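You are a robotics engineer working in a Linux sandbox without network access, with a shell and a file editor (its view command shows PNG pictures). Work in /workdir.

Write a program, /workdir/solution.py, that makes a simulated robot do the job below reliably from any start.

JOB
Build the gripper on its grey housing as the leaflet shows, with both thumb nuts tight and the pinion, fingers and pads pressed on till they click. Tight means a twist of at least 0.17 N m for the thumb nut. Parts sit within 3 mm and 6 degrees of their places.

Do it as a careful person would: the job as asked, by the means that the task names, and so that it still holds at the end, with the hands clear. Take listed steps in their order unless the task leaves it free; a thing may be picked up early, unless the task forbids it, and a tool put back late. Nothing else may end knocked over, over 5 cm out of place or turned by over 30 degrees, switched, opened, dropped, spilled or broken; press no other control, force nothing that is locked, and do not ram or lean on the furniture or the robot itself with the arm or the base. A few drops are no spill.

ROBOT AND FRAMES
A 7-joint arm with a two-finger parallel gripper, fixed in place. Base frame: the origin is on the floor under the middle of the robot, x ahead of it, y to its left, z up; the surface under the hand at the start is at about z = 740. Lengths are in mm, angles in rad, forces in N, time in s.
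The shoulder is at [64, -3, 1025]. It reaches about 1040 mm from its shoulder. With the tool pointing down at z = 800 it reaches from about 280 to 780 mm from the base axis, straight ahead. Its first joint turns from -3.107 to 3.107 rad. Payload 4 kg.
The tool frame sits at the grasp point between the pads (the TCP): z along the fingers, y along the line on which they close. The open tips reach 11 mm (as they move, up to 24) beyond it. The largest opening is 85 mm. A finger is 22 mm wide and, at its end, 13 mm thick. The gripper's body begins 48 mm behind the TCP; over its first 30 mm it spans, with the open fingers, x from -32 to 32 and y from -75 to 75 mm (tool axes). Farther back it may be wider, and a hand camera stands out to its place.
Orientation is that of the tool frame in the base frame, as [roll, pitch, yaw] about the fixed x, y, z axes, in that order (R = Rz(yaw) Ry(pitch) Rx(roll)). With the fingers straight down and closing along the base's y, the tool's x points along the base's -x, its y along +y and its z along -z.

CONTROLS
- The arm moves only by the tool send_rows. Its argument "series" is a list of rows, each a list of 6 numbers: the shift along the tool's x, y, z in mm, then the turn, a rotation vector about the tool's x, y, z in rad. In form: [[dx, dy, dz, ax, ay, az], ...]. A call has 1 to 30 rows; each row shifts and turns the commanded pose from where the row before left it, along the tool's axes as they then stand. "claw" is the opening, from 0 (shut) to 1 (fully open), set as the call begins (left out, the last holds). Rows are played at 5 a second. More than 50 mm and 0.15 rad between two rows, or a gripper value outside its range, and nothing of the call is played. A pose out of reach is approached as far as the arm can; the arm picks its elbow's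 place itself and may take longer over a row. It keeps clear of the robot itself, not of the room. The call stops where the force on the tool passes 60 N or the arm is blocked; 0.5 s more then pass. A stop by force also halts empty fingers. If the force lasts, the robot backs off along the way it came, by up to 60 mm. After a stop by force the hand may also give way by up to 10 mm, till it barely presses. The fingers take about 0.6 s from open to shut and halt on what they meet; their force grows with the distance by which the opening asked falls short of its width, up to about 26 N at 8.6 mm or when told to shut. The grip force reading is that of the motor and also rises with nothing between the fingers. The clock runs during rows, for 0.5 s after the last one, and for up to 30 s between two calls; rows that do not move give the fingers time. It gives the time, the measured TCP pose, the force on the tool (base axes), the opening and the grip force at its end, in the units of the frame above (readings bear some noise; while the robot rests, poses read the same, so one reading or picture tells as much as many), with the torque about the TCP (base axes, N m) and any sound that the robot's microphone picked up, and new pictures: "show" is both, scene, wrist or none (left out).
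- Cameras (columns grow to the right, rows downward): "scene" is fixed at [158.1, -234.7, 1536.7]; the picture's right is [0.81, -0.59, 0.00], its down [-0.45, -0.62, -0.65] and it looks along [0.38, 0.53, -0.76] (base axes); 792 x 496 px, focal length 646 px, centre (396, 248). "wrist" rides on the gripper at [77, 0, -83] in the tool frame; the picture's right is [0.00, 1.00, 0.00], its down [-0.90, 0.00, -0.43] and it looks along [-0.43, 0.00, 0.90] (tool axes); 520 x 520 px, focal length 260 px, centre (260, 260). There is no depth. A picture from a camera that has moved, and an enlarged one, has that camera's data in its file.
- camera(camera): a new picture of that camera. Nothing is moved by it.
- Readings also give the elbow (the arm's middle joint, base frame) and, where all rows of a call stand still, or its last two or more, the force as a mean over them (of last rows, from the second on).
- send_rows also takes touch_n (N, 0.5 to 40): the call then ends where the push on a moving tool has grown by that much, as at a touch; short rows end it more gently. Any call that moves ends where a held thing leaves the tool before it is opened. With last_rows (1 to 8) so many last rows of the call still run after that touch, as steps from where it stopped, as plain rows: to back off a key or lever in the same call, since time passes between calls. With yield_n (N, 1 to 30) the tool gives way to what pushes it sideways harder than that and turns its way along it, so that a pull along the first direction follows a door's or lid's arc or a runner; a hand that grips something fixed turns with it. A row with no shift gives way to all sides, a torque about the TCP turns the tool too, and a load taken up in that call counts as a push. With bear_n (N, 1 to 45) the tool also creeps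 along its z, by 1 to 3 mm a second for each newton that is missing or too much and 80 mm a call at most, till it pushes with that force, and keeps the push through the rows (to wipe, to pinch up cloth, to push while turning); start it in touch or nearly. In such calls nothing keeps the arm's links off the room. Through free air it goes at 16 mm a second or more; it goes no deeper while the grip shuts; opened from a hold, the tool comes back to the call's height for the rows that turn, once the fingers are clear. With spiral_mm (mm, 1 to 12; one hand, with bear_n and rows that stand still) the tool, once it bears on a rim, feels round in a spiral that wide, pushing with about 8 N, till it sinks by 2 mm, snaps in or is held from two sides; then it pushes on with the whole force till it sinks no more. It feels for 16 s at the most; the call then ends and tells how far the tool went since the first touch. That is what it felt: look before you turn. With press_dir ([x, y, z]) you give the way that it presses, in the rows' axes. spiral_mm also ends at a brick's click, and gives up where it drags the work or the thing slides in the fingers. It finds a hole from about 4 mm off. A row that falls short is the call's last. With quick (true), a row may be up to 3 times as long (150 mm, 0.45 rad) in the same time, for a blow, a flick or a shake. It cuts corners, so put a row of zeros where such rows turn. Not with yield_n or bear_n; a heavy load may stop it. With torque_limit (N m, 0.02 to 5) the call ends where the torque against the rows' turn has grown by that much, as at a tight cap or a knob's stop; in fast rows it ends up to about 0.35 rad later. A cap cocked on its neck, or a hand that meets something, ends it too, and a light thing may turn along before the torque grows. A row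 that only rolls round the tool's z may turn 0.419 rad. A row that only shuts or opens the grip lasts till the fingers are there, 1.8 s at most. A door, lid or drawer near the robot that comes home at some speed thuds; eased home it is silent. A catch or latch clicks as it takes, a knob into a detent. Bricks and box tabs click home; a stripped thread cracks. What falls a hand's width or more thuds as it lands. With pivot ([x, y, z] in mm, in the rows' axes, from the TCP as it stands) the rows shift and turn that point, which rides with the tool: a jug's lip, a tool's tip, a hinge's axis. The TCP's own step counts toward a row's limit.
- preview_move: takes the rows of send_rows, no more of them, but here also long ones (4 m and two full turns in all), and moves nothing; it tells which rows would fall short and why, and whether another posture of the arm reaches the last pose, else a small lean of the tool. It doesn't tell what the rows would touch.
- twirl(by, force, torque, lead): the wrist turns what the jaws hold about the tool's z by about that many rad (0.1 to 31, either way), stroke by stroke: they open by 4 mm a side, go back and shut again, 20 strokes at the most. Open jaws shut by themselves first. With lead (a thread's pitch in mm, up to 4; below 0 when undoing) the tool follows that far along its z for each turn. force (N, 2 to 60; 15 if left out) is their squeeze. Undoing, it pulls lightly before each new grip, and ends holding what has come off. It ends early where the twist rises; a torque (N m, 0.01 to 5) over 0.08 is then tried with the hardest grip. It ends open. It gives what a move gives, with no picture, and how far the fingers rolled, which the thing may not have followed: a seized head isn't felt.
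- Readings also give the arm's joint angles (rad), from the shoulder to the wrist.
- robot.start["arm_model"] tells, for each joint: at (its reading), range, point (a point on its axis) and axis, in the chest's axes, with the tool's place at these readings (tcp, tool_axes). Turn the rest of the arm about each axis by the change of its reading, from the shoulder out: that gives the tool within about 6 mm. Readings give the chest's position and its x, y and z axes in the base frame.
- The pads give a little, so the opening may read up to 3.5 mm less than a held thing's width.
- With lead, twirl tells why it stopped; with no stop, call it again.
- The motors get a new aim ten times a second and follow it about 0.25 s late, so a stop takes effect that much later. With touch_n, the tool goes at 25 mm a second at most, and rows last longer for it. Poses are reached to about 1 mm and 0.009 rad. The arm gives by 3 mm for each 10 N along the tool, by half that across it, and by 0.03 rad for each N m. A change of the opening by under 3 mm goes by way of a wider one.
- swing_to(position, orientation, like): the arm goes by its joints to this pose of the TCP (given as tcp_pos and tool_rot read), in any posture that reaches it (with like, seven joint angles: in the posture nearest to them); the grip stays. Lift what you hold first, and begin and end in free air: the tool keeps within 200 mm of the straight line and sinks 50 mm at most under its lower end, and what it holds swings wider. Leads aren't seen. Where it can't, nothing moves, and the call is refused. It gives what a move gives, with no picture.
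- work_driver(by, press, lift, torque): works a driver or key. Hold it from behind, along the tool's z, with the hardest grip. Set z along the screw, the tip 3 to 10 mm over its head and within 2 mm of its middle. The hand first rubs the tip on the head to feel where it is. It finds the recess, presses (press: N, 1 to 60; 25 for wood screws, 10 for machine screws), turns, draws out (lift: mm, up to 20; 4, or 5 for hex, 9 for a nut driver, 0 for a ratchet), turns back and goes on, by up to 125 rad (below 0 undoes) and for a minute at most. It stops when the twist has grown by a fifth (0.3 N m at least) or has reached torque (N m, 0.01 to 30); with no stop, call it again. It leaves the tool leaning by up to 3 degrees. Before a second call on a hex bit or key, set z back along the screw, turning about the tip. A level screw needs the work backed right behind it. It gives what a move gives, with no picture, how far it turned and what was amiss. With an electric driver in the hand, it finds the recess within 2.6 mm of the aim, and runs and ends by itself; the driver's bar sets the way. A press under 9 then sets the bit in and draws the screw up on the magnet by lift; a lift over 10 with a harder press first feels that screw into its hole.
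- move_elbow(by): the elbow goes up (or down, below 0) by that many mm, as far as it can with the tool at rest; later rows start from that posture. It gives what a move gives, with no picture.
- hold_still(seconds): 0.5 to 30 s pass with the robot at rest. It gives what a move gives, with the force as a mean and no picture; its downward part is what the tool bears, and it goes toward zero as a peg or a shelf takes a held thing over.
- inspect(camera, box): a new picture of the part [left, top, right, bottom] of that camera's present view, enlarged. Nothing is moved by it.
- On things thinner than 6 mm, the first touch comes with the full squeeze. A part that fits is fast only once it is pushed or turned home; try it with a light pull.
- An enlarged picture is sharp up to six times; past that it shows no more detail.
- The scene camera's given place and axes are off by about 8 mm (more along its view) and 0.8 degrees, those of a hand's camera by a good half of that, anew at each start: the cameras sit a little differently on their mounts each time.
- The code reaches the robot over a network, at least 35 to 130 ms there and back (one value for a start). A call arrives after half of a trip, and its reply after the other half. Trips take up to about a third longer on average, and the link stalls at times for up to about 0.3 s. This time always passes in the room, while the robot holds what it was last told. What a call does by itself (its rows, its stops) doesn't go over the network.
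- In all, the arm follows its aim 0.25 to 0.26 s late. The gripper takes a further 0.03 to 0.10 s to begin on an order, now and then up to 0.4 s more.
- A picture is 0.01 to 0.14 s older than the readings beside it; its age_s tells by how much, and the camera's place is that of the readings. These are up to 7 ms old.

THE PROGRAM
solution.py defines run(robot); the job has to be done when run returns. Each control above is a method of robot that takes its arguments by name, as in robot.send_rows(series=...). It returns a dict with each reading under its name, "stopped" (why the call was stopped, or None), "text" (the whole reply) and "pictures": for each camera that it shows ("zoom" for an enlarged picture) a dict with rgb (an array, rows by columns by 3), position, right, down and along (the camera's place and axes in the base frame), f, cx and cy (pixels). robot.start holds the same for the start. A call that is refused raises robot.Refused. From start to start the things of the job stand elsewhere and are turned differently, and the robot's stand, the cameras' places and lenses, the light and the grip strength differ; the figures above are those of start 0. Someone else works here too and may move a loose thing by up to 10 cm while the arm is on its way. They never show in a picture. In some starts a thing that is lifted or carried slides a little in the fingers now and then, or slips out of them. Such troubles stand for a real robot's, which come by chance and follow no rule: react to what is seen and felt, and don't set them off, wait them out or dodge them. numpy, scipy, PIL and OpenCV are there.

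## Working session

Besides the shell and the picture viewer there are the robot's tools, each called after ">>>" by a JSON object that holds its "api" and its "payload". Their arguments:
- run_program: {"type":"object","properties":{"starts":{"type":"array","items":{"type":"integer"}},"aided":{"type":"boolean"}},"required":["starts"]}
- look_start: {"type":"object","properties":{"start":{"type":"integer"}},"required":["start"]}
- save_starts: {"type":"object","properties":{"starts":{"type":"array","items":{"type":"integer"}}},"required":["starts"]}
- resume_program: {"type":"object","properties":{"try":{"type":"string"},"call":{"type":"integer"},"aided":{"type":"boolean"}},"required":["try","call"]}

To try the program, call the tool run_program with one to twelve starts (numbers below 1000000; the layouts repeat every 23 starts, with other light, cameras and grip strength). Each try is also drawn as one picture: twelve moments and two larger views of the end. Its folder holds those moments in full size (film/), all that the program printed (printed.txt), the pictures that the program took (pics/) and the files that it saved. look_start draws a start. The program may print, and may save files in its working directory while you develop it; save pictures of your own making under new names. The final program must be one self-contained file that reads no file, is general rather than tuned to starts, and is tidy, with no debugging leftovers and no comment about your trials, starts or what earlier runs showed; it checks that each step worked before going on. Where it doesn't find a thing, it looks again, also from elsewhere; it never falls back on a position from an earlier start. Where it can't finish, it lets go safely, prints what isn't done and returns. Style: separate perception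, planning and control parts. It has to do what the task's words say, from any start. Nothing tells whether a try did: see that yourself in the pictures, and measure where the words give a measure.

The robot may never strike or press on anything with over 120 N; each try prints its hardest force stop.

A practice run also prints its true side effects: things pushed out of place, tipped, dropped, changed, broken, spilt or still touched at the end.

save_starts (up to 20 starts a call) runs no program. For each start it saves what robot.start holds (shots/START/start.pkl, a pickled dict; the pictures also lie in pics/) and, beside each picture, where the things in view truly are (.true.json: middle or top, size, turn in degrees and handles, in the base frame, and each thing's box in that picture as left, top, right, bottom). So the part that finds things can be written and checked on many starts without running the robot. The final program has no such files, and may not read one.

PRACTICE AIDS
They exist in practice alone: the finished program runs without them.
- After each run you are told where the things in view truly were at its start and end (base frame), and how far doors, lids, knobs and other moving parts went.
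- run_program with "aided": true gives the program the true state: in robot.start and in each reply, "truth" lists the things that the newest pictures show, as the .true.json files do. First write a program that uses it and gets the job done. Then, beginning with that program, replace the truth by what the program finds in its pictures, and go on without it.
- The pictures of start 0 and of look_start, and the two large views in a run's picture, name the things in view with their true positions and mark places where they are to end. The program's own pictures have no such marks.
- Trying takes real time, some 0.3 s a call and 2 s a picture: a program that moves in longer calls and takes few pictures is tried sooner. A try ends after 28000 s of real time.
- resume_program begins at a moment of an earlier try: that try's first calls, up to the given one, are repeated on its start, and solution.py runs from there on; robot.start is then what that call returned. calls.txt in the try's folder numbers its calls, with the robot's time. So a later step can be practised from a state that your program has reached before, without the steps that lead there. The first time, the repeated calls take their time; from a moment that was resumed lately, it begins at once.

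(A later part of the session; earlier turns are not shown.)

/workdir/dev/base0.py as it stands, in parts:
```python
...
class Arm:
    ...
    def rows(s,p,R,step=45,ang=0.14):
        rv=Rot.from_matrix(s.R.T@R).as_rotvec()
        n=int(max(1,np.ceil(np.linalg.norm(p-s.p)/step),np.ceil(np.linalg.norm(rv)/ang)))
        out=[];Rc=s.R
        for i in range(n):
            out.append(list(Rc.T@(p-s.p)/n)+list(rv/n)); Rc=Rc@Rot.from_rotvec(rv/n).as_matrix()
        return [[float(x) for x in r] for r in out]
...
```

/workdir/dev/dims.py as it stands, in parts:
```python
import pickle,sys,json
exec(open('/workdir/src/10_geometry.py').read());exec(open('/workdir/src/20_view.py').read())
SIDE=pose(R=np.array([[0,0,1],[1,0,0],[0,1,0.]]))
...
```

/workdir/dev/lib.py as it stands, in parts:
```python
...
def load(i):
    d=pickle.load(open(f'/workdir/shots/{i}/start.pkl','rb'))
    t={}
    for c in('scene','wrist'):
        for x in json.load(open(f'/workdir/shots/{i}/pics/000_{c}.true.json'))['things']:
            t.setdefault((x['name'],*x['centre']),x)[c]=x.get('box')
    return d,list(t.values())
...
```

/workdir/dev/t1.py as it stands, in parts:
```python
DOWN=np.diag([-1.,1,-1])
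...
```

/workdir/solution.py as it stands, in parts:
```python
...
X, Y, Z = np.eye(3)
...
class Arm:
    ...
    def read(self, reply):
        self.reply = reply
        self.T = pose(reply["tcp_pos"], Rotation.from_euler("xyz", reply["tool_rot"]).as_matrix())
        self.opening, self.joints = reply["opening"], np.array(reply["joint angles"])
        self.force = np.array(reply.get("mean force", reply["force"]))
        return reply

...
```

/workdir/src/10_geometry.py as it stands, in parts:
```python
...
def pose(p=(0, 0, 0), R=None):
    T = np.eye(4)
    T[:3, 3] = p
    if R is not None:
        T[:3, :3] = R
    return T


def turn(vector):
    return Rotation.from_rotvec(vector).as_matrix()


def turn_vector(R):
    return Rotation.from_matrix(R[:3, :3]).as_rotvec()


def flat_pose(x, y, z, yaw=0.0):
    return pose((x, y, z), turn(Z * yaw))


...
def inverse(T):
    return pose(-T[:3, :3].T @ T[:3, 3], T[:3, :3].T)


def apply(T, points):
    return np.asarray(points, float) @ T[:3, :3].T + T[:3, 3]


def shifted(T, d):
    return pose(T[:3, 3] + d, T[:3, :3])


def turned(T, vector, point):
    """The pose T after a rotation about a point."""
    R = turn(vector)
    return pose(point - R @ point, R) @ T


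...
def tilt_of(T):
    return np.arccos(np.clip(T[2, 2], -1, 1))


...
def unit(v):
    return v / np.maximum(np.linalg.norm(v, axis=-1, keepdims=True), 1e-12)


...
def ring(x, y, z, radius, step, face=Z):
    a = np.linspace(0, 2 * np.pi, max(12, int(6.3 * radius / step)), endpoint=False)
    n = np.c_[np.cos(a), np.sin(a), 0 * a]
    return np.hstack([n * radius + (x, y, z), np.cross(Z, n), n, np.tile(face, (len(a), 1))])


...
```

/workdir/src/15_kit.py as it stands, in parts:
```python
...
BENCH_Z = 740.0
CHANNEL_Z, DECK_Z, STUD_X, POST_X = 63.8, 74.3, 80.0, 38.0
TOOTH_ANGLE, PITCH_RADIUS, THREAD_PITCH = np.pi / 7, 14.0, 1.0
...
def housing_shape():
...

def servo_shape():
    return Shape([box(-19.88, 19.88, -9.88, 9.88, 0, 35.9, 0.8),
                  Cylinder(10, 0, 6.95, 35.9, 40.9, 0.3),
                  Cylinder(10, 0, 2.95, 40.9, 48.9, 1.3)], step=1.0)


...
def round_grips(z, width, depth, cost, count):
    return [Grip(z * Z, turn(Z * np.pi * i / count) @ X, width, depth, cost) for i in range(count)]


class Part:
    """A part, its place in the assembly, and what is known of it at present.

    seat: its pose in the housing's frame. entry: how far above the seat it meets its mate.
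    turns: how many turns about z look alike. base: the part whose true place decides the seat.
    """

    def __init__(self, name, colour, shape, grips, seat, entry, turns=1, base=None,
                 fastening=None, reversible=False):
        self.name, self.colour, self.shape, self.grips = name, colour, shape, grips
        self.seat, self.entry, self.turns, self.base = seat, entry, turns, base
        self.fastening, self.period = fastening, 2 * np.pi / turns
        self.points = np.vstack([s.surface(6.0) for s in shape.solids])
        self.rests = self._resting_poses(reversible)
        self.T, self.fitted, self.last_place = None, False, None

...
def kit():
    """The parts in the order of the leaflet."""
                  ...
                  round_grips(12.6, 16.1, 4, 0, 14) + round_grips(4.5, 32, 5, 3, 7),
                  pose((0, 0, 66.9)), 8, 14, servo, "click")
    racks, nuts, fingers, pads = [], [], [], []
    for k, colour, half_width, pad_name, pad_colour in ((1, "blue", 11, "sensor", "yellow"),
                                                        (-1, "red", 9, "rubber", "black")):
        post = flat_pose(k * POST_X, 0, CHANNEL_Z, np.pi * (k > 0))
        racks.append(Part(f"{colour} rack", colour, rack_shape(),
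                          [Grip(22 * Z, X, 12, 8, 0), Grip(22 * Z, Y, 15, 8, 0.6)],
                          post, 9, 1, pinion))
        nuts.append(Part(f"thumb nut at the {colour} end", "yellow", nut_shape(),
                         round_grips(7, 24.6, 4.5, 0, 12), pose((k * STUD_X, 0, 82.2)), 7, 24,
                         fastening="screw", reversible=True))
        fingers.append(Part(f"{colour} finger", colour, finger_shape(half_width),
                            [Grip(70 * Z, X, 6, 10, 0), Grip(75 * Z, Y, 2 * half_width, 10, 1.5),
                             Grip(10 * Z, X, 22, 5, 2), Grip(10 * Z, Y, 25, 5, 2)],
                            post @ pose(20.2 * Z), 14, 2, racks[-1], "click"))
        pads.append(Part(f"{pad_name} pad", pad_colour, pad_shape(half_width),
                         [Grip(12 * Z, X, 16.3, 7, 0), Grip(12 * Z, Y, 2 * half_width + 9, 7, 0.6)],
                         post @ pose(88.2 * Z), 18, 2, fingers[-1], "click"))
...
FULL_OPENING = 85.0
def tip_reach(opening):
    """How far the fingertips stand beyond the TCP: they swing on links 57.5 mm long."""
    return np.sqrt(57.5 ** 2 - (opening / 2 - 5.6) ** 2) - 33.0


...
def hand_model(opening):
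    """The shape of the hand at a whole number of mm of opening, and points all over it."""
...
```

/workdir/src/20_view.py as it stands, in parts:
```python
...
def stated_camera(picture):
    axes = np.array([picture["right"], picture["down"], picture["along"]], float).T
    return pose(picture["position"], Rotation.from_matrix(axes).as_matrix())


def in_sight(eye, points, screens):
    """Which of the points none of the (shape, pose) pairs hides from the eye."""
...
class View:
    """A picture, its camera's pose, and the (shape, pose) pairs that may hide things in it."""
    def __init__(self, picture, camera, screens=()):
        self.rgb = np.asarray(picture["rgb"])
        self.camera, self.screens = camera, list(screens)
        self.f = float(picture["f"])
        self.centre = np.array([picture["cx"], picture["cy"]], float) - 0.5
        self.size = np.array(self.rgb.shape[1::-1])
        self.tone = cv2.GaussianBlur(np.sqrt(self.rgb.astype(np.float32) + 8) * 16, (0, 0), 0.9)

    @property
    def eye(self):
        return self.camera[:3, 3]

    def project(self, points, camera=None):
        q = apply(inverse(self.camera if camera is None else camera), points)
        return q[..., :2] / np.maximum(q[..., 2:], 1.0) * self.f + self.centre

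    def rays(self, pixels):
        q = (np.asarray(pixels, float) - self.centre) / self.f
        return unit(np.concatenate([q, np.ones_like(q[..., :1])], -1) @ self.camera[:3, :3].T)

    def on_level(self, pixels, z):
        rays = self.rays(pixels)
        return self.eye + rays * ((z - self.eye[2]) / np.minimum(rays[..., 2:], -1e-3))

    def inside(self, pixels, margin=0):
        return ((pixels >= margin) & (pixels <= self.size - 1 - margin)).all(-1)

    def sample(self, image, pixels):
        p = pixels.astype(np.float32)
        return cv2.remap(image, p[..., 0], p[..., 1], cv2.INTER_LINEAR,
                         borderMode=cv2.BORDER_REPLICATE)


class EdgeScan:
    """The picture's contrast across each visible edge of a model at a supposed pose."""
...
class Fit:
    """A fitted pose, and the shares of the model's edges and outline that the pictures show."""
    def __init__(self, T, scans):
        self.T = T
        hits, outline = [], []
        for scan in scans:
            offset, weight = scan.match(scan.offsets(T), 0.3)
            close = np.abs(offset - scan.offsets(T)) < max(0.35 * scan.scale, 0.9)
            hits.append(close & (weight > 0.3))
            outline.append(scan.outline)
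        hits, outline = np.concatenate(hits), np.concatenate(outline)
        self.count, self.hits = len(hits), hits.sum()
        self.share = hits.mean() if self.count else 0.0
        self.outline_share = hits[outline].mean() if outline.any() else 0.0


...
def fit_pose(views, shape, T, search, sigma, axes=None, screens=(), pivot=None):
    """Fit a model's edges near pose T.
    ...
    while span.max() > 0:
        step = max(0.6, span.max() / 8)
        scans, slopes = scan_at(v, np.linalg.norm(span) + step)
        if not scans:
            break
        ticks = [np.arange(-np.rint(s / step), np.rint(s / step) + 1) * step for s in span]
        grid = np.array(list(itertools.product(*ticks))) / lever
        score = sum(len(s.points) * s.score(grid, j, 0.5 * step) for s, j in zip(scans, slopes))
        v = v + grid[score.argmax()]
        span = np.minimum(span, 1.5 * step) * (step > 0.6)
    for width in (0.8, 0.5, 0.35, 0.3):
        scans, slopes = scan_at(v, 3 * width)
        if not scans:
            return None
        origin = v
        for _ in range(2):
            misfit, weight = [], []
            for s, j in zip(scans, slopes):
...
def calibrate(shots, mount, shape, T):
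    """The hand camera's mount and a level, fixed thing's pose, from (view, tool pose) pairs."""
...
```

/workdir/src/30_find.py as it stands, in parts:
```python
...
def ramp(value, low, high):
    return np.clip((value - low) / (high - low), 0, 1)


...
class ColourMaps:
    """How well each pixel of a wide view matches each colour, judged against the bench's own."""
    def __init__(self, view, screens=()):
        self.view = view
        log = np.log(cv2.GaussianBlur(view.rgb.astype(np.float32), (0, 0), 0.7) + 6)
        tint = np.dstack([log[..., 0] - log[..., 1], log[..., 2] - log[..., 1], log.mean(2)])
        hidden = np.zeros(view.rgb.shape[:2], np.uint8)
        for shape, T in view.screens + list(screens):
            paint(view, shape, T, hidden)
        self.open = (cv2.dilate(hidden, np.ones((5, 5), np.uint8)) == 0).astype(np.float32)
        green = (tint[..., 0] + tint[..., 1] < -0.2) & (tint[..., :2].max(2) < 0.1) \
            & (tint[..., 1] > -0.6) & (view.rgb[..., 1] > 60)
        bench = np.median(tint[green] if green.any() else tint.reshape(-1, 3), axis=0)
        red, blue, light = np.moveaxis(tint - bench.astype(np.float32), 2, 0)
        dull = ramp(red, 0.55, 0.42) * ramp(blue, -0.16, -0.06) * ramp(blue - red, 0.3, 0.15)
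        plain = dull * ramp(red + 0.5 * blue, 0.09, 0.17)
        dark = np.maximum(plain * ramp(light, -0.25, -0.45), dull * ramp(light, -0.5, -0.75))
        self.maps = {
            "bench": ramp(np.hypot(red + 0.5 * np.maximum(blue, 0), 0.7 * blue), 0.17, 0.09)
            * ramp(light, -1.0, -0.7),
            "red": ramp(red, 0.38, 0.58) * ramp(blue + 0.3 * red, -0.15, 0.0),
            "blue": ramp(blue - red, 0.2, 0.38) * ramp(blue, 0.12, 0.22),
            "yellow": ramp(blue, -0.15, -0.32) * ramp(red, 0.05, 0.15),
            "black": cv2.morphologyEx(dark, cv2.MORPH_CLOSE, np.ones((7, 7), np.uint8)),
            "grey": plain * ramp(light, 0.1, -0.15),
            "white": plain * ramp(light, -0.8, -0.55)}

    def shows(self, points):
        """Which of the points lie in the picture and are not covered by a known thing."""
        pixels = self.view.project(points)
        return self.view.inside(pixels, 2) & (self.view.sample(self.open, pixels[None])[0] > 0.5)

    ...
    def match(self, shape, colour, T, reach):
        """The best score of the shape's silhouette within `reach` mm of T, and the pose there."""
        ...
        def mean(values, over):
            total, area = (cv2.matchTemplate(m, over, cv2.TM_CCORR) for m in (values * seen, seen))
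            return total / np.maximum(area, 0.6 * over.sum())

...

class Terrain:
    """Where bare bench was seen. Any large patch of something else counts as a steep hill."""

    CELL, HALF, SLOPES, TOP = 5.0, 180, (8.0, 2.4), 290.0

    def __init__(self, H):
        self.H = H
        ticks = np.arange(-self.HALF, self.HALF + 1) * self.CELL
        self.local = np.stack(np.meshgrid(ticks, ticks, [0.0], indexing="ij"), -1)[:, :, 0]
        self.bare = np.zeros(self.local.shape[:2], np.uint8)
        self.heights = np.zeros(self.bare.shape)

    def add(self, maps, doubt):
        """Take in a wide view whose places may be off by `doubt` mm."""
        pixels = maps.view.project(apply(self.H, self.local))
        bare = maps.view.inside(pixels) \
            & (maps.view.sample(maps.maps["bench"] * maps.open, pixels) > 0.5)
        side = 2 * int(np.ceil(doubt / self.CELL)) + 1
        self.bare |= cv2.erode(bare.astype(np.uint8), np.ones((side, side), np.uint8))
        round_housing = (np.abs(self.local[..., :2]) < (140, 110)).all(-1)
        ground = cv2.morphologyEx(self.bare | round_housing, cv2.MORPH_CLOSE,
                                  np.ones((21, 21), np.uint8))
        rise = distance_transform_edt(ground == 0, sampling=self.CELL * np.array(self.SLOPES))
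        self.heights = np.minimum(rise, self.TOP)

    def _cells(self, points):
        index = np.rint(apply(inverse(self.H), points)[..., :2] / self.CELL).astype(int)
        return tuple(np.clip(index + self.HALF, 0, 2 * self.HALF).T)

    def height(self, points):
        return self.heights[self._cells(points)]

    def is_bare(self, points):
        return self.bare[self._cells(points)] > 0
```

View /workdir/pics/m0.png

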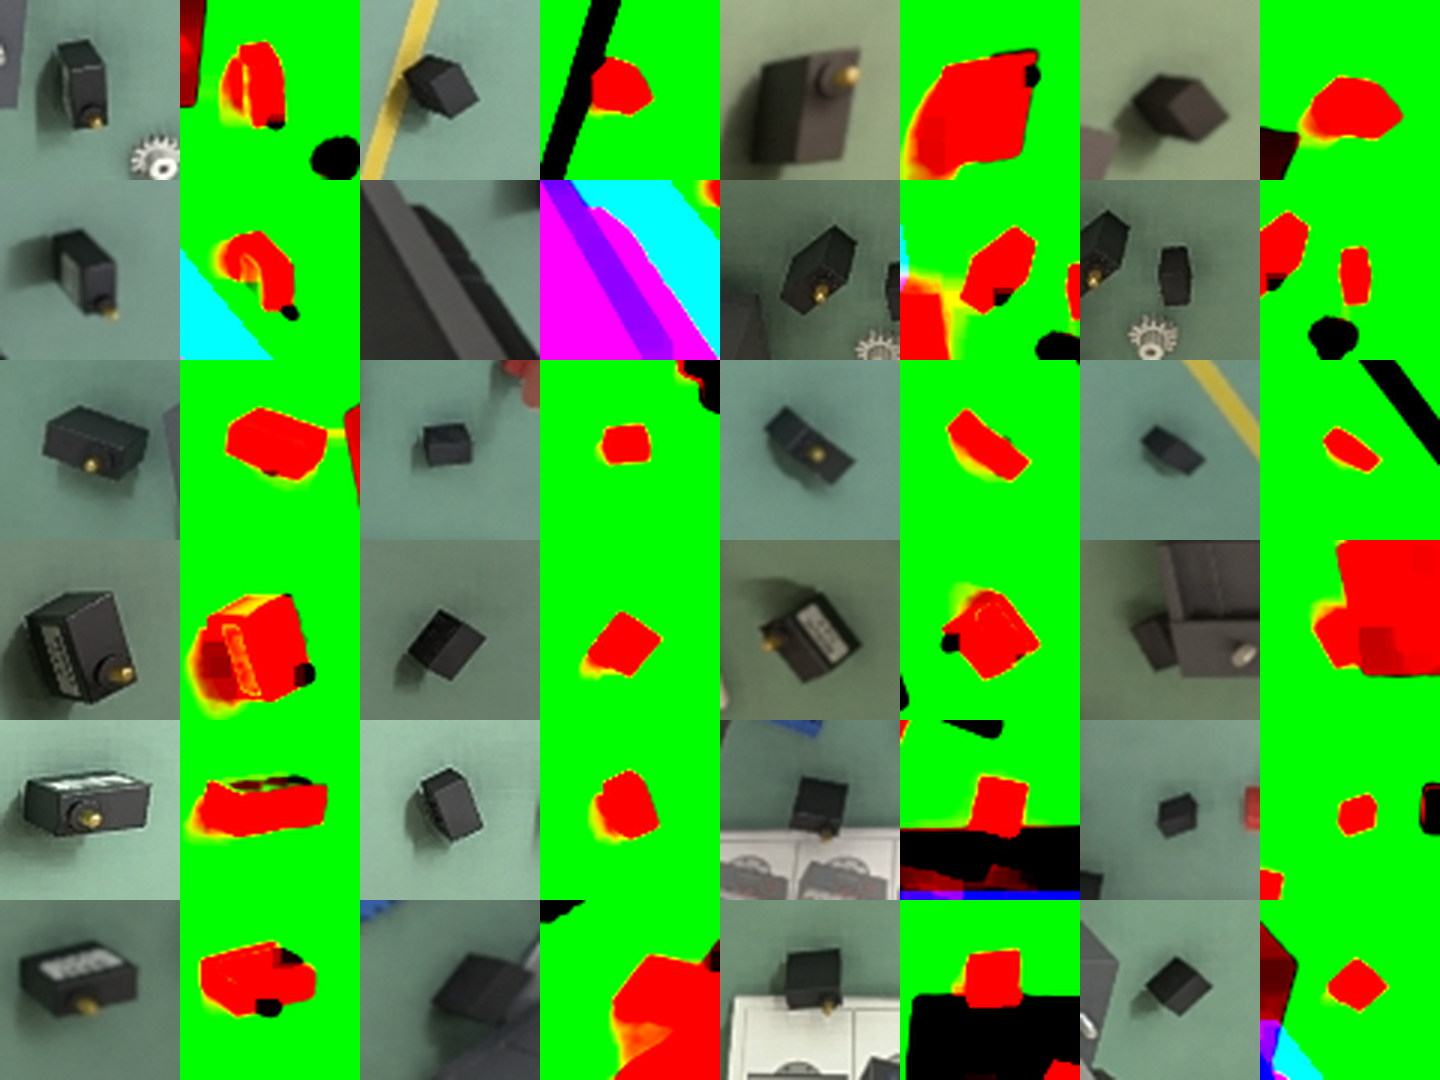

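```bash
cd /workdir; python3 - <<'EOF'
s=open('src/30_find.py').read()
s=s.replace("dull * ramp(light, -0.5, -0.75)","dull * ramp(light, -0.55, -0.8)")
open('src/30_find.py','w').write(s)
s=open('src/20_view.py').read()
s=s.replace("        v = v + grid[score.argmax()]\n","        v = v + grid[(score - 0.02 * np.abs(grid * lever).sum(1)).argmax()]\n")
s=s.replace('''        self.count, self.hits = len(hits), hits.sum()
''','''        self.count, self.merit = len(hits), hits.sum() - 0.7 * (~hits).sum()
''')
open('src/20_view.py','w').write(s)
s=open('src/15_kit.py').read()
s=s.replace('''    seat: its pose in the housing's frame. entry: how far above the seat it meets its mate.
    turns: how many turns about z look alike. base: the part whose true place decides the seat.
    """''','''    seat: its pose in the housing's frame. entry: how far above the seat it meets its mate.
    turns: how many turns about z look alike. base: the part whose true place decides the seat,
    by where it has the point `mate`, along the axes `follows`.
    T: its pose as last known. sure: whether the last look found it there.
    """''')
s=s.replace('''                 fastening=None, reversible=False):''','''                 fastening=None, reversible=False, mate=None, follows=LEVEL):''')
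s=s.replace('''        self.fastening, self.period = fastening, 2 * np.pi / turns
''','''        self.fastening, self.period = fastening, 2 * np.pi / turns
        self.mate, self.follows = seat[:3, 3] + entry * Z if mate is None else mate, follows
''')
s=s.replace("self.T, self.fitted, self.last_place = None, False, None","self.T, self.sure, self.fitted = None, False, False")
s=s.replace("post, 9, 1, pinion))","post, 9, 1, pinion, mate=k * PITCH_RADIUS * Y + DECK_Z * Z, follows=X))")
s=s.replace("round_grips(7, 24.6, 4.5, 0, 12)","round_grips(7, 24.6, 4.5, 0, 24)")
s=s.replace('''    @property
    def place(self):
        return apply(self.T, self.shape.middle)
''','''    @property
    def place(self):
        return apply(self.T, self.shape.middle)

    def alike(self, T):
        """The poses that look the same as T."""
        return [T @ flat_pose(0, 0, 0, self.period * i) for i in range(self.turns)]
''')
s=s.replace('''def servo_shape():''','''HOUSING = housing_shape()


def servo_shape():''')
open('src/15_kit.py','w').write(s)
EOF
cat > src/35_scene.py <<'EOF'


# ----------------------------------------------------------------------------
# Perception: what is where
# ----------------------------------------------------------------------------

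FIXED = 1e-4
ON_BENCH = (5, 5, FIXED, FIXED, FIXED, 0.2)


def spot_housing(view):
    """The likeliest pose of the housing in a wide view, or None."""
    found = ColourMaps(view).spot(HOUSING, "grey", np.eye(4), np.pi,
                                  lambda p: 250 < np.hypot(*p[:2]) < 950, 6)
    for score, T in found[:3]:
        fit = fit_pose([view], HOUSING, T, (6, 6, 0, 0, 0, 0.08), ON_BENCH)
        if fit and score > 0.45 and score + fit.share > 0.9:
            return fit.T
    return None


def turned_round(shape, T):
    return turned(T, Z * np.pi, apply(T, shape.middle))


def best_fit(fits):
    return max(filter(None, fits), key=lambda fit: fit.merit, default=None)


def is_good(fit):
    return fit is not None and fit.count > 40 and fit.share + fit.outline_share > 1.15


class Scene:
    """The housing, the parts and the ground. `camera(points)` gives the hand camera's view."""

    def __init__(self, camera):
        self.camera, self.parts = camera, kit()
        self.terrain = Terrain()
        self.H = None

    @property
    def bench(self):
        return self.H[2, 3]

    def settle_housing(self, shots, mount):
        """Measure the housing from (view, tool pose) pairs; gives the camera's mount, or None."""
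        mount, fit, shares = calibrate(shots, mount, HOUSING, self.H)
        if len(shares) < 4 or np.median(shares) < 0.45:
            return None
        views = [view for view, _ in shots]
        fits = [Fit(T, [EdgeScan(view, HOUSING, T, 1) for view in views])
                for T in (fit.T, turned_round(HOUSING, fit.T))]
        self.H = best_fit(fits).T
        return mount

    def known(self, *but):
        return [part for part in self.parts if part.T is not None and part not in but]

    def screens(self, parts):
        return [(HOUSING, self.H)] + [(part.shape, part.T) for part in parts if part.sure]

    def close_view(self, part, T, margin):
        """An enlarged view of the part's place, with the other things marked as screens."""
        spokes = part.shape.corners - part.shape.middle
        view = self.camera(apply(T, part.shape.corners + margin * unit(spokes)))
        view.screens += self.screens(self.known(part))
        return view

    def look_round(self, sought=None):
        """Take a wide view, notice which loose parts have moved, and find the missing ones."""
        view = self.camera()
        loose = [part for part in self.parts if not part.fitted]
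        maps = ColourMaps(view, self.screens(self.known(*loose)))
        self.terrain.add(maps, self.H, 0)
        for part in loose:
            part.sure = part.sure and not self._has_moved(part, maps)
        for part in sorted(loose, key=lambda part: -part.shape.radius):
            if not part.sure:
                self._seek(part, view, part is sought)

    def _has_moved(self, part, maps):
        points = apply(part.T, part.points)
        shown = maps.shows(points) & in_sight(maps.view.eye, points, self.screens(self.known(part)))
        if shown.mean() < 0.75:
            return False
        here, near = (maps.match(part.shape, part.colour, part.T, reach)[0] for reach in (2, 15))
        return here < max(0.3, near - 0.15)

    def _seek(self, part, view, anyhow):
        """Spot a part that stands upright, or that lies anyhow, and confirm it close up."""
        maps = ColourMaps(view, self.screens(self.known(part)))

        def wanted(place):
            near = part.T is None or anyhow or np.hypot(*(place - part.place)[:2]) < 160
            return near and self.terrain.height(place[None])[0] < 60

        rests = part.rests if anyhow else part.rests[:1]
        found = [(score, shifted(T, Z * (self.bench - BENCH_Z))) for i, rest in enumerate(rests)
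                 for score, T in maps.spot(part.shape, part.colour, rest,
                                           2 * np.pi if i else part.period, wanted, 5)]
        found = [T for score, T in sorted(found, key=lambda t: -t[0]) if score > 0.4]
        for _ in range(2):
            if not found:
                return
            places = np.array([apply(T, part.shape.middle) for T in found])
            together = np.linalg.norm(places - places[0], axis=1) < max(20, part.shape.radius / 2)
            fit = self._tell_pose(part, list(itertools.compress(found, together))[:8])
            if is_good(fit):
                part.T, part.sure = fit.T, True
                return
            found = list(itertools.compress(found, ~together))

    def _tell_pose(self, part, guesses):
        """The best fit among the guesses and their reverses, which a silhouette can't tell."""
        view = self.close_view(part, guesses[0], 14)
        guesses = guesses + [turned_round(part.shape, T) for T in guesses
                             if part.turns == 1 or tilt_of(T) > 0.1]
        return best_fit(self._fit_on_bench(part, view, T, 7) for T in guesses)

    def _fit_on_bench(self, part, view, T, reach):
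        spin = min(reach / part.shape.radius, part.period / 2 if tilt_of(T) < 0.1 else np.inf)
        return fit_pose([view], part.shape, T, (reach, reach, 0, 0, 0, spin), ON_BENCH)

    def confirm(self, part):
        """Measure a loose part again from close by."""
        fit = self._fit_on_bench(part, self.close_view(part, part.T, 10), part.T, 4)
        part.sure = is_good(fit)
        if part.sure:
            part.T = fit.T
        return part.sure

    def in_hand(self, part, G, tool):
        """The part's pose in the tool frame, where it may have slid from G; None if not seen."""
        T, axes = tool @ G, tool[:3, :3]
        view = self.close_view(part, T, 12)
        steady = fit_pose([view], part.shape, T, (0, 0, 1.2, 0, 0, 0),
                          (0.3, 0.3, 1, 0.004, 0.004, 0.004), axes)
        slid = fit_pose([view], part.shape, T, (6, 0, 8, 0, 8 / part.shape.radius, 0),
                        (2, 0.3, 4, 0.004, 0.1, 0.004), axes, pivot=apply(tool, 16 * Z))
        if steady and slid and slid.share > steady.share + 0.12:
            steady = slid
        return inverse(tool) @ steady.T if steady and steady.share > 0.4 else None

    def on_seat(self, part, views):
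        """Measure a part on the assembly from several close views."""
        spin = min(part.period / 2, 2 / part.shape.radius) if part.turns < 3 else part.period / 2
        fit = fit_pose(views, part.shape, part.T, (3, 2, 2, 0, 0, spin),
                       (3, 3, 2, 0.006, 0.006, 0.1), self.H[:3, :3])
        part.sure = fit is not None and fit.share > 0.42
        if part.sure:
            part.T = fit.T
        return part.sure

    def error(self, part):
        """The motion, in the housing's frame, that leads from a part's seat to where it is."""
        motions = [inverse(self.H) @ T @ inverse(part.seat) for T in part.alike(part.T)]
        return max(motions, key=np.trace)

    def is_seated(self, part):
        error, middle = self.error(part), apply(part.seat, part.shape.middle)
        shift = apply(error, middle) - middle
        angle = tilt_of(error) if part.turns > 2 else np.linalg.norm(turn_vector(error))
        return np.linalg.norm(shift) < 2.6 and shift[2] < 1.8 and angle < 0.08
EOF
python3 - <<'EOF'
s=open('/workdir/src/30_find.py').read()
i=s.index('class Terrain:')
s=s[:i]+'''class Terrain:
    """Where bare bench was seen. Any large patch of something else counts as a steep hill."""

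    CELL, HALF, SLOPES, TOP = 5.0, 180, (8.0, 2.4), 290.0

    def __init__(self):
        ticks = np.arange(-self.HALF, self.HALF + 1) * self.CELL
        self.local = np.stack(np.meshgrid(ticks, ticks, [0.0], indexing="ij"), -1)[:, :, 0]
        self.frame = np.eye(4)
        self.bare = np.zeros(self.local.shape[:2], np.uint8)
        self.heights = np.full(self.bare.shape, self.TOP)

    def add(self, maps, H, doubt):
        """Take in a wide view that has the housing at H, and places off by up to `doubt` mm."""
        if not self.bare.any():
            self.frame = H
        pixels = maps.view.project(apply(self.frame, self.local))
        bare = maps.view.inside(pixels) \\
            & (maps.view.sample(maps.maps["bench"] * maps.open, pixels) > 0.5)
        side = 2 * int(np.ceil(doubt / self.CELL)) + 1
        self.bare |= cv2.erode(bare.astype(np.uint8), np.ones((side, side), np.uint8))
        round_housing = (np.abs(self.local[..., :2]) < (140, 110)).all(-1)
        ground = cv2.morphologyEx(self.bare | round_housing, cv2.MORPH_CLOSE,
                                  np.ones((21, 21), np.uint8))
        rise = distance_transform_edt(ground == 0, sampling=self.CELL * np.array(self.SLOPES))
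        self.heights = np.minimum(rise, self.TOP)

    def _cells(self, points):
        index = np.rint(apply(inverse(self.frame), points)[..., :2] / self.CELL).astype(int)
        return tuple(np.clip(index + self.HALF, 0, 2 * self.HALF).T)

    def height(self, points):
        return self.heights[self._cells(points)]

    def is_bare(self, points):
        return self.bare[self._cells(points)] > 0
'''
open('/workdir/src/30_find.py','w').write(s)
EOF
cat > src/38_plan.py <<'EOF'


# ----------------------------------------------------------------------------
# Planning
# ----------------------------------------------------------------------------

class Trouble(Exception):
    """A step went wrong in a way that a fresh look and another try may mend."""


# A part and its pose in the tool frame.
Load = namedtuple("Load", "part G")
# How to take a part: its pose in the tool frame, its width there, the opening to come with,
# and how far the hand starts back from it.
Grasp = namedtuple("Grasp", "G width opening approach cost")
# A view to wish for: the hand's yaw and its lean (about the outward and the sideways axis), both
# as seen from the base, and the distance and direction (tool axes) from the camera to the thing.
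Outlook = namedtuple("Outlook", "yaw distance ray lean", defaults=[(-0.2, 0, 1), (0, 0)])

RELEASE_SLACK = 8.0
TWIRL_START = 1.3


class Kinematics:
    """The arm's posture with the elbow straight up, from the link lengths of its model."""

    def __init__(self, start):
        model = start["arm_model"]
        points = np.array(model["point"]) + start["chest position"]
        tcp = np.array(model["tcp"]) + start["chest position"]
        self.shoulder = np.r_[points[0, :2], points[1, 2]]
        self.upper, self.fore, self.hand = (np.linalg.norm(a - b) for a, b in (
            (points[3], points[1]), (points[5], points[3]), (tcp, points[5])))
        self.limits = np.array(model["range"])[:, 1]

    def outward(self, point):
        return unit((point - self.shoulder) * LEVEL)

    def wrist(self, T):
        return T[:3, 3] - self.hand * T[:3, 2]

    def posture(self, T):
        w = self.wrist(T) - self.shoulder
        bend = np.clip((w @ w - self.upper ** 2 - self.fore ** 2) / (2 * self.upper * self.fore),
                       -1, 1)
        q1, q4 = np.arctan2(w[1], w[0]), np.arccos(bend)
        q2 = np.arctan2(np.hypot(w[0], w[1]), w[2]) \
            - np.arctan2(self.fore * np.sin(q4), self.upper + self.fore * bend)
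        m = (turn(Z * q1) @ turn(Y * (q2 + q4))).T @ T[:3, :3] * (-1, -1, 1)
        return np.array([q1, q2, 0, q4, -np.arctan2(m[1, 2], m[0, 2]),
                         np.arccos(np.clip(m[2, 2], -1, 1)), -np.arctan2(m[2, 1], -m[2, 0])])

    def reaches(self, T):
        """Whether the posture keeps well off the joints' limits and the wrist's singularity."""
        q = self.posture(T)
        return 0.35 < q[3] < self.limits[3] - 0.08 and abs(q[4]) < 1.6 \
            and 0.2 < q[5] < self.limits[5] - 0.08 and abs(q[6]) < self.limits[6] - 0.2

    def elbow(self, q):
        return self.shoulder + self.upper * (turn(Z * q[0]) @ turn(Y * q[1]))[:, 2]

    def tool(self, q):
        fore = turn(Z * q[0]) @ turn(Y * (q[1] + q[3]))
        R = fore @ turn(-Z * q[4]) @ turn(Y * q[5]) @ turn(Z * (np.pi - q[6]))
        return pose(self.elbow(q) + self.fore * fore[:, 2] + self.hand * R[:, 2], R)

    def forearm(self, T):
        """Points round the wrist and the forearm."""
        axis = np.linspace(self.wrist(T), self.elbow(self.posture(T)), 5)
        ball = 62 * unit(np.array(list(itertools.product((-1, 0, 1), repeat=3)), float))
        return (axis[:, None] + ball).reshape(-1, 3)

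    def drawn_in(self, T):
        """The pose, moved towards or away from the base as far as the arm's length demands."""
        w = self.wrist(T) - self.shoulder
        limits = [self.upper ** 2 + self.fore ** 2 + 2 * self.upper * self.fore * np.cos(q4)
                  - w[2] ** 2 for q4 in (self.limits[3] - 0.07, 0.34)]
        radius = np.hypot(w[0], w[1])
        change = np.clip(radius, *np.sqrt(np.maximum(limits, 0))) - radius
        return shifted(T, change * unit(w * LEVEL))

    def between(self, a, b):
        """Tool poses on the way of the joints from pose a to pose b."""
        qa, qb = self.posture(a), self.posture(b)
        count = int(max(np.linalg.norm((b - a)[:3, 3]) / 20, np.abs(qb - qa).max() / 0.1)) + 2
        return [self.tool(q) for q in np.linspace(qa, qb, count)]


class Planner:
    """Chooses views, grasps, places and routes that keep clear of all that is known."""

    def __init__(self, kinematics, scene):
        self.kinematics, self.scene = kinematics, scene

    # Clearance

    def lowest(self, tool, opening, load=None):
        """How far the hand, with its load, is above the bench."""
        z = apply(tool, hand_model(round(opening))[0].corners)[:, 2].min()
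        if load:
            z = min(z, apply(tool @ load.G, load.part.shape.corners)[:, 2].min())
        return z - self.scene.bench

    def gap(self, points, but, limit):
        """The least distance from the points to the ground's hills and the known things."""
        scene = self.scene
        hills = scene.terrain.height(points)
        least = np.min((points[:, 2] - scene.bench - hills)[hills > 0] / 2, initial=limit)
        things = [(HOUSING, scene.H)] + [(part.shape, part.T) for part in scene.known(*but)]
        return min(least, *(shape.gap(T, points, limit) for shape, T in things))

    def room(self, tool, opening, load=None, but=None, limit=25.0):
        """The least gap between the arm's end, with its load, and everything but the bench."""
        hand, points = hand_model(round(opening))
        points = [apply(tool, points), self.kinematics.forearm(tool)]
        if load:
            points.append(apply(tool @ load.G, load.part.points))
            but = load.part
        others = [apply(part.T, part.points) for part in self.scene.known(but)]
        return min(self.gap(np.vstack(points), [but], limit),
                   hand.gap(tool, np.vstack(others), limit) if others else limit)

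    def is_clear(self, tool, opening, load=None):
        """Whether a pose is one to travel through: high enough for things that were moved."""
        return self.lowest(tool, opening, load) > (55 if load else 105) \
            and self.room(tool, opening, load) > 18

    # Routes and views

    def above(self, T, opening, load=None, least=0.0):
        """The poses that climb from T to a clear one, no lower than `least`."""
        climb = [T]
        while climb[-1][2, 3] < least or not self.is_clear(climb[-1], opening, load):
            if len(climb) > 40:
                raise Trouble("there is no clear way")
            climb.append(self.kinematics.drawn_in(shifted(climb[-1], 12 * Z)))
        return climb

    def crossing(self, a, b, opening, load):
        """Poses from one clear pose to another, which rise over whatever lies between."""
        way = self.kinematics.between(a, b)
        places = np.linspace(a[:3, 3], b[:3, 3], len(way))
        way = [self.kinematics.drawn_in(pose(p, T[:3, :3])) for p, T in zip(places, way)]
        heights = np.array([self.above(T, opening, load)[-1][2, 3] for T in way])
        steps = np.abs(np.subtract.outer(*[np.arange(len(way))] * 2))
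        heights = (heights - 20 * np.maximum(steps - 1, 0)).max(1)
        return [self.above(T, opening, load, z - 1)[-1] for T, z in zip(way, heights)] + [b]

    def may_swing(self, a, b, opening):
        return all(self.lowest(T, opening) > 95 and self.room(T, opening) > 15
                   for T in self.kinematics.between(a, b))

    def outlook(self, point, wish, mount, opening):
        """A clear tool pose from which the camera sees a point much as wished, or None."""
        outward = self.kinematics.outward(point)
        heading = turn(Z * (np.arctan2(outward[1], outward[0]) + wish.yaw)) @ DOWN
        leans, factors = (0, 0.12, -0.12, 0.25, -0.25, 0.4, 0.55, 0.7), (1, 1.15, 1.3, 1.5, 1.8)
        for lean, factor in sorted(itertools.product(leans, factors), key=lambda t: abs(t[0]) + t[1]):
            R = turn(wish.lean[0] * outward + (wish.lean[1] - lean) * np.cross(Z, outward)) @ heading
            sight = factor * wish.distance * unit(np.array(wish.ray, float))
            T = pose(point - R @ (mount[:3, 3] + sight), R)
            if self.kinematics.reaches(T) and self.is_clear(T, opening):
                return T
        return None

    # Grasps

    def seat(self, part):
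        """Where the part has to go, given where the part under it really is."""
        shift = np.zeros(3)
        if part.base:
            shift = (apply(self.scene.error(part.base), part.mate) - part.mate) * part.follows
        return self.scene.H @ shifted(part.seat, shift)

    def holds(self, part, T, tilts):
        """(cost, tool pose, width) for the reachable ways to hold a part at T, cheapest first."""
        found = []
        for grip, sign, tilt in itertools.product(part.grips, (1, -1), tilts):
            y = sign * T[:3, :3] @ grip.axis
            if abs(y[2]) > 0.3:
                continue
            z = turn(y * tilt) @ (-T[:3, 2] if tilt_of(T) < 0.3 else unit(y * y[2] - Z))
            tool = pose(apply(T, grip.centre) - z * (tip_reach(grip.width) - grip.depth),
                        np.array([np.cross(y, z), y, z]).T)
            lift = max(0.0, 1.6 - self.lowest(tool, grip.width))
            tool = shifted(tool, Z * lift)
            if lift < 9 and self.kinematics.reaches(tool):
                cost = grip.cost + 2 * abs(tilt) + 5 * abs(y[2]) + 0.2 * lift
                found.append((cost + self.strain(tool), tool, grip.width))
        return sorted(found, key=lambda t: t[0])

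    def strain(self, tool, best=0.0):
        """A cost for a wrist that is rolled far from the best angle."""
        roll = abs(self.kinematics.posture(tool)[6] - best)
        return 0.06 * roll ** 2 + 2 * max(0.0, roll - 2.4)

    def grasp(self, part, T, cost, tool, width):
        """The Grasp for a hold, if the hand can come to it and lift the part; else None."""
        G = inverse(tool) @ T
        top = apply(T, part.shape.corners)[:, 2].max() - self.scene.bench
        approach = np.clip((top + 8 - self.lowest(tool, width)) / -tool[2, 2], 22, 60)
        way = [tool @ pose(-Z * back) for back in np.linspace(0, approach, 4)]
        if not all(map(self.kinematics.reaches, (way[-1], shifted(tool, 25 * Z)))) \
                or self.own_gap(part, G, width) < -1.5:
            return None
        for slack in (14, 9, 6):
            opening = width + slack
            if self.lowest(tool, opening) < 0.8 or self.own_gap(part, G, opening) < 1.5:
                continue
            room = min(self.room(pose_, opening, but=part, limit=12) for pose_ in way)
            if room > 2.5:
                return Grasp(G, width, opening, approach,
                             cost + (14 - slack) / 6 + max(0.0, 10 - room) / 3)
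        return None

    @staticmethod
    def own_gap(part, G, opening):
        hand, points = hand_model(round(opening))
        return min(part.shape.gap(G, points, 5), hand.gap(inverse(G), part.points, 5))

    def can_leave(self, part, tool, width, margin):
        """Whether the hand can come down to a pose, open there and draw back."""
        poses = [tool, tool @ pose(-25 * Z), shifted(tool, 35 * Z)]
        opening = width + RELEASE_SLACK
        return all(map(self.kinematics.reaches, poses)) and self.lowest(tool, opening) > 1.0 \
            and all(self.room(T, opening, but=part, limit=margin) >= margin for T in poses)

    def fitting(self, part, T):
        """The best (grasp, seat) by which an upright part goes straight to its seat, or None."""
        if tilt_of(T) > 0.3:
            return None
        best, seats = (np.inf, None), part.alike(self.seat(part))
        roll, weight = (TWIRL_START, 10) if part.fastening == "screw" else (0.0, 1)
        for cost, tool, width in self.holds(part, T, [0.0]):
            grasp = cost < best[0] and self.grasp(part, T, cost, tool, width)
            if not grasp:
                continue
            ends = [(weight * self.strain(seat @ inverse(grasp.G), roll), seat) for seat in seats]
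            for strain, seat in sorted(ends, key=lambda t: t[0])[:4]:
                if grasp.cost + strain < best[0] \
                        and self.can_leave(part, seat @ inverse(grasp.G), width, 1.5):
                    best = grasp.cost + strain, (grasp, seat)
        return best[1]

    # Moving a part to where, and turning it to how, it can be taken

    def free_spots(self, part):
        """A few roomy places on the bench, in easy reach."""
        scene, shoulder = self.scene, self.kinematics.shoulder * LEVEL + Z * self.scene.bench
        ahead = self.kinematics.outward(scene.H[:3, 3])
        patch = ring(0, 0, 0, 30, 10)[:, :3]
        spots = []
        for radius, angle in itertools.product(range(340, 660, 25), np.arange(-0.9, 0.91, 0.05)):
            spot = shoulder + radius * turn(Z * angle) @ ahead
            if scene.terrain.is_bare(spot + patch).mean() > 0.85 \
                    and not scene.terrain.height(spot + 3 * patch).any():
                room = self.gap(spot + 10 * Z[None], [part], 130)
                away = np.linalg.norm(spot - part.place)
                spots.append((room - 0.12 * away - 0.15 * abs(radius - 490), spot))
        chosen = []
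        for _, spot in sorted(spots, key=lambda t: -t[0]):
            if len(chosen) < 5 and all(np.linalg.norm(spot - other) > 70 for other in chosen):
                chosen.append(spot)
        return chosen

    def stands_free(self, part, T):
        points = apply(T, part.points)
        return self.gap(points, [part], 15) >= 15 and self.scene.terrain.is_bare(points).mean() > 0.8

    def shifting(self, part, T, spots, lookahead):
        """A (grasp, pose on the bench) that brings a part nearer to being fitted, or None."""
        def turns_left(P):
            return round(tilt_of(P) / (np.pi / 2))

        holds = self.holds(part, T, np.radians([0, 12, -12, 24, -24, 34, -34, 45, -45, 56, -56]))
        grasps = functools.cache(lambda i: self.grasp(part, T, *holds[i]))
        rests = sorted((rest for rest in part.rests if turns_left(rest) <= turns_left(T)),
                       key=turns_left)
        for rest, spot in itertools.product(rests, spots):
            gain = turns_left(rest) < turns_left(T)
            if not (gain or lookahead):
                continue
            ends = [flat_pose(*spot, yaw) @ rest for yaw in np.arange(0, 2 * np.pi, np.pi / 8)]
            is_free = functools.cache(lambda k: self.stands_free(part, ends[k]))
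            helps = functools.cache(lambda k: gain or bool(
                self.shifting(part, ends[k], spots[:2], False) if turns_left(rest)
                else self.fitting(part, ends[k])))
            for i, (_, tool, width) in enumerate(holds):
                tools = [end @ inverse(T) @ tool for end in ends]
                if tools[0][2, 2] > -0.5 or self.lowest(tools[0], width) < 1.0:
                    continue
                for k in sorted(range(len(ends)), key=lambda k: self.strain(tools[k])):
                    if self.kinematics.reaches(tools[k]) and grasps(i) and is_free(k) \
                            and self.can_leave(part, tools[k], width, 8) and helps(k):
                        return grasps(i), ends[k]
        return None

    def resting_place(self, load, width):
        """Somewhere to put down a part as it is held, or None."""
        part = load.part
        for spot, rest, yaw in itertools.product(self.free_spots(part), part.rests,
                                                 np.arange(0, 2 * np.pi, np.pi / 6)):
            T = flat_pose(*spot, yaw) @ rest
            if self.can_leave(part, T @ inverse(load.G), width, 8) and self.stands_free(part, T):
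                return T
        return None
EOF
cat > src/40_arm.py <<'EOF'


# ----------------------------------------------------------------------------
# Control: the arm
# ----------------------------------------------------------------------------

STILL = [0.0] * 6
GIVE = np.array([0.15, 0.15, 0.3])


class Dropped(Trouble):
    """The held part has left the fingers."""


class Arm:
    """Moves and readings. `T` is the measured tool pose and `aim` the commanded one."""

    def __init__(self, robot):
        self.robot, self.kinematics = robot, Kinematics(robot.start)
        self.sounds = []
        self._read(robot.start)
        self.aim = self.T
        picture = robot.start["pictures"]["wrist"]
        self.mount = inverse(self.T) @ stated_camera(picture)
        self.lens = View(picture, self.T @ self.mount)

    def _read(self, reply):
        self.T = pose(reply["tcp_pos"], Rotation.from_euler("xyz", reply["tool_rot"]).as_matrix())
        self.opening, self.joints = reply["opening"], np.array(reply["joint angles"])
        self.force = np.array(reply.get("mean force", reply["force"]))
        self.torque = np.array(reply["ft_torque"])
        self.sounds += re.findall(r"\w+", " ".join(re.findall(r"heard: (.*)", reply["text"])))

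    def _call(self, control, end, **arguments):
        """Make a call that leaves the commanded pose at `end` if it is known; why it stopped."""
        try:
            reply = getattr(self.robot, control)(**arguments)
        except self.robot.Refused as refusal:
            raise Trouble(f"{control} was refused: {refusal}") from None
        self._read(reply)
        stopped = reply["stopped"]
        if end is None or stopped:
            end = self.T @ pose(-GIVE * (self.T[:3, :3].T @ self.force))
        self.aim = end
        if stopped and "left the tool" in stopped:
            raise Dropped("the part slipped out of the fingers")
        return stopped

    def send(self, rows, end=None, **options):
        return self._call("send_rows", end, series=np.round(rows, 5).tolist(), **options)

    def follow(self, poses, speed=200.0, rest=0, **options):
        """Go through the poses in straight lines, at a speed in mm/s, then rest some rows."""
        way = [self.aim]
        for goal in poses:
            start = way[-1]
            shift, spin = (goal - start)[:3, 3], turn_vector(inverse(start) @ goal)
            count = int(max(np.linalg.norm(shift) * 5 / speed, np.linalg.norm(spin) / 0.14)) + 1
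            way += [shifted(start, shift * share) @ pose(R=turn(spin * share))
                    for share in np.arange(1, count + 1) / count]
        way += [way[-1]] * rest
        for first in range(0, len(way) - 1, 30):
            leg = way[first:first + 31]
            steps = [inverse(a) @ b for a, b in zip(leg, leg[1:])]
            stopped = self.send([np.r_[T[:3, 3], turn_vector(T)] for T in steps],
                                None if "bear_n" in options else leg[-1], **options)
            if stopped:
                return stopped
        return None

    def glide(self, poses, speed=200.0, **options):
        """Follow poses through what should be free air."""
        stopped = self.follow(poses, speed, **options)
        if stopped or np.linalg.norm((self.T - self.aim)[:3, 3]) > 10:
            self.aim = self.T
            raise Trouble(f"a move did not get through ({stopped or 'it fell short'})")

    def swing(self, T, keep_posture=False):
        """Go to a pose by the joints, which lands more exactly than rows do."""
        like = self.joints if keep_posture else self.kinematics.posture(T)
        angles = Rotation.from_matrix(T[:3, :3]).as_euler("xyz")
        stopped = self._call("swing_to", T, position=T[:3, 3].tolist(),
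                             orientation=angles.tolist(), like=like.tolist())
        if stopped:
            raise Trouble(f"a move did not get through ({stopped})")

    def grip(self, opening):
        self.send([STILL], self.aim, claw=float(np.clip(opening / FULL_OPENING, 0, 1)))

    def twirl(self, **arguments):
        return self._call("twirl", None, **arguments)

    def rest(self):
        self._call("hold_still", self.aim, seconds=0.5)

    def picture(self, points=None):
        """A picture of the hand camera: all of its view, or enlarged round the points."""
        camera = self.T @ self.mount
        if points is None:
            picture = self.robot.camera(camera="wrist")["pictures"]["wrist"]
        else:
            pixels = self.lens.project(points, camera)
            low, high, size = pixels.min(0), pixels.max(0), self.lens.size.min()
            side = int(np.clip((high - low).max(), size / 6, size))
            corner = np.clip(np.rint((low + high - side) / 2), 0, self.lens.size - side)
            window = [int(v) for v in (*corner, *(corner + side))]
            picture = self.robot.inspect(camera="wrist", box=window)["pictures"]["zoom"]
        return View(picture, camera, [(hand_model(round(self.opening))[0], self.T)])
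EOF
```

```text
(no output)
```

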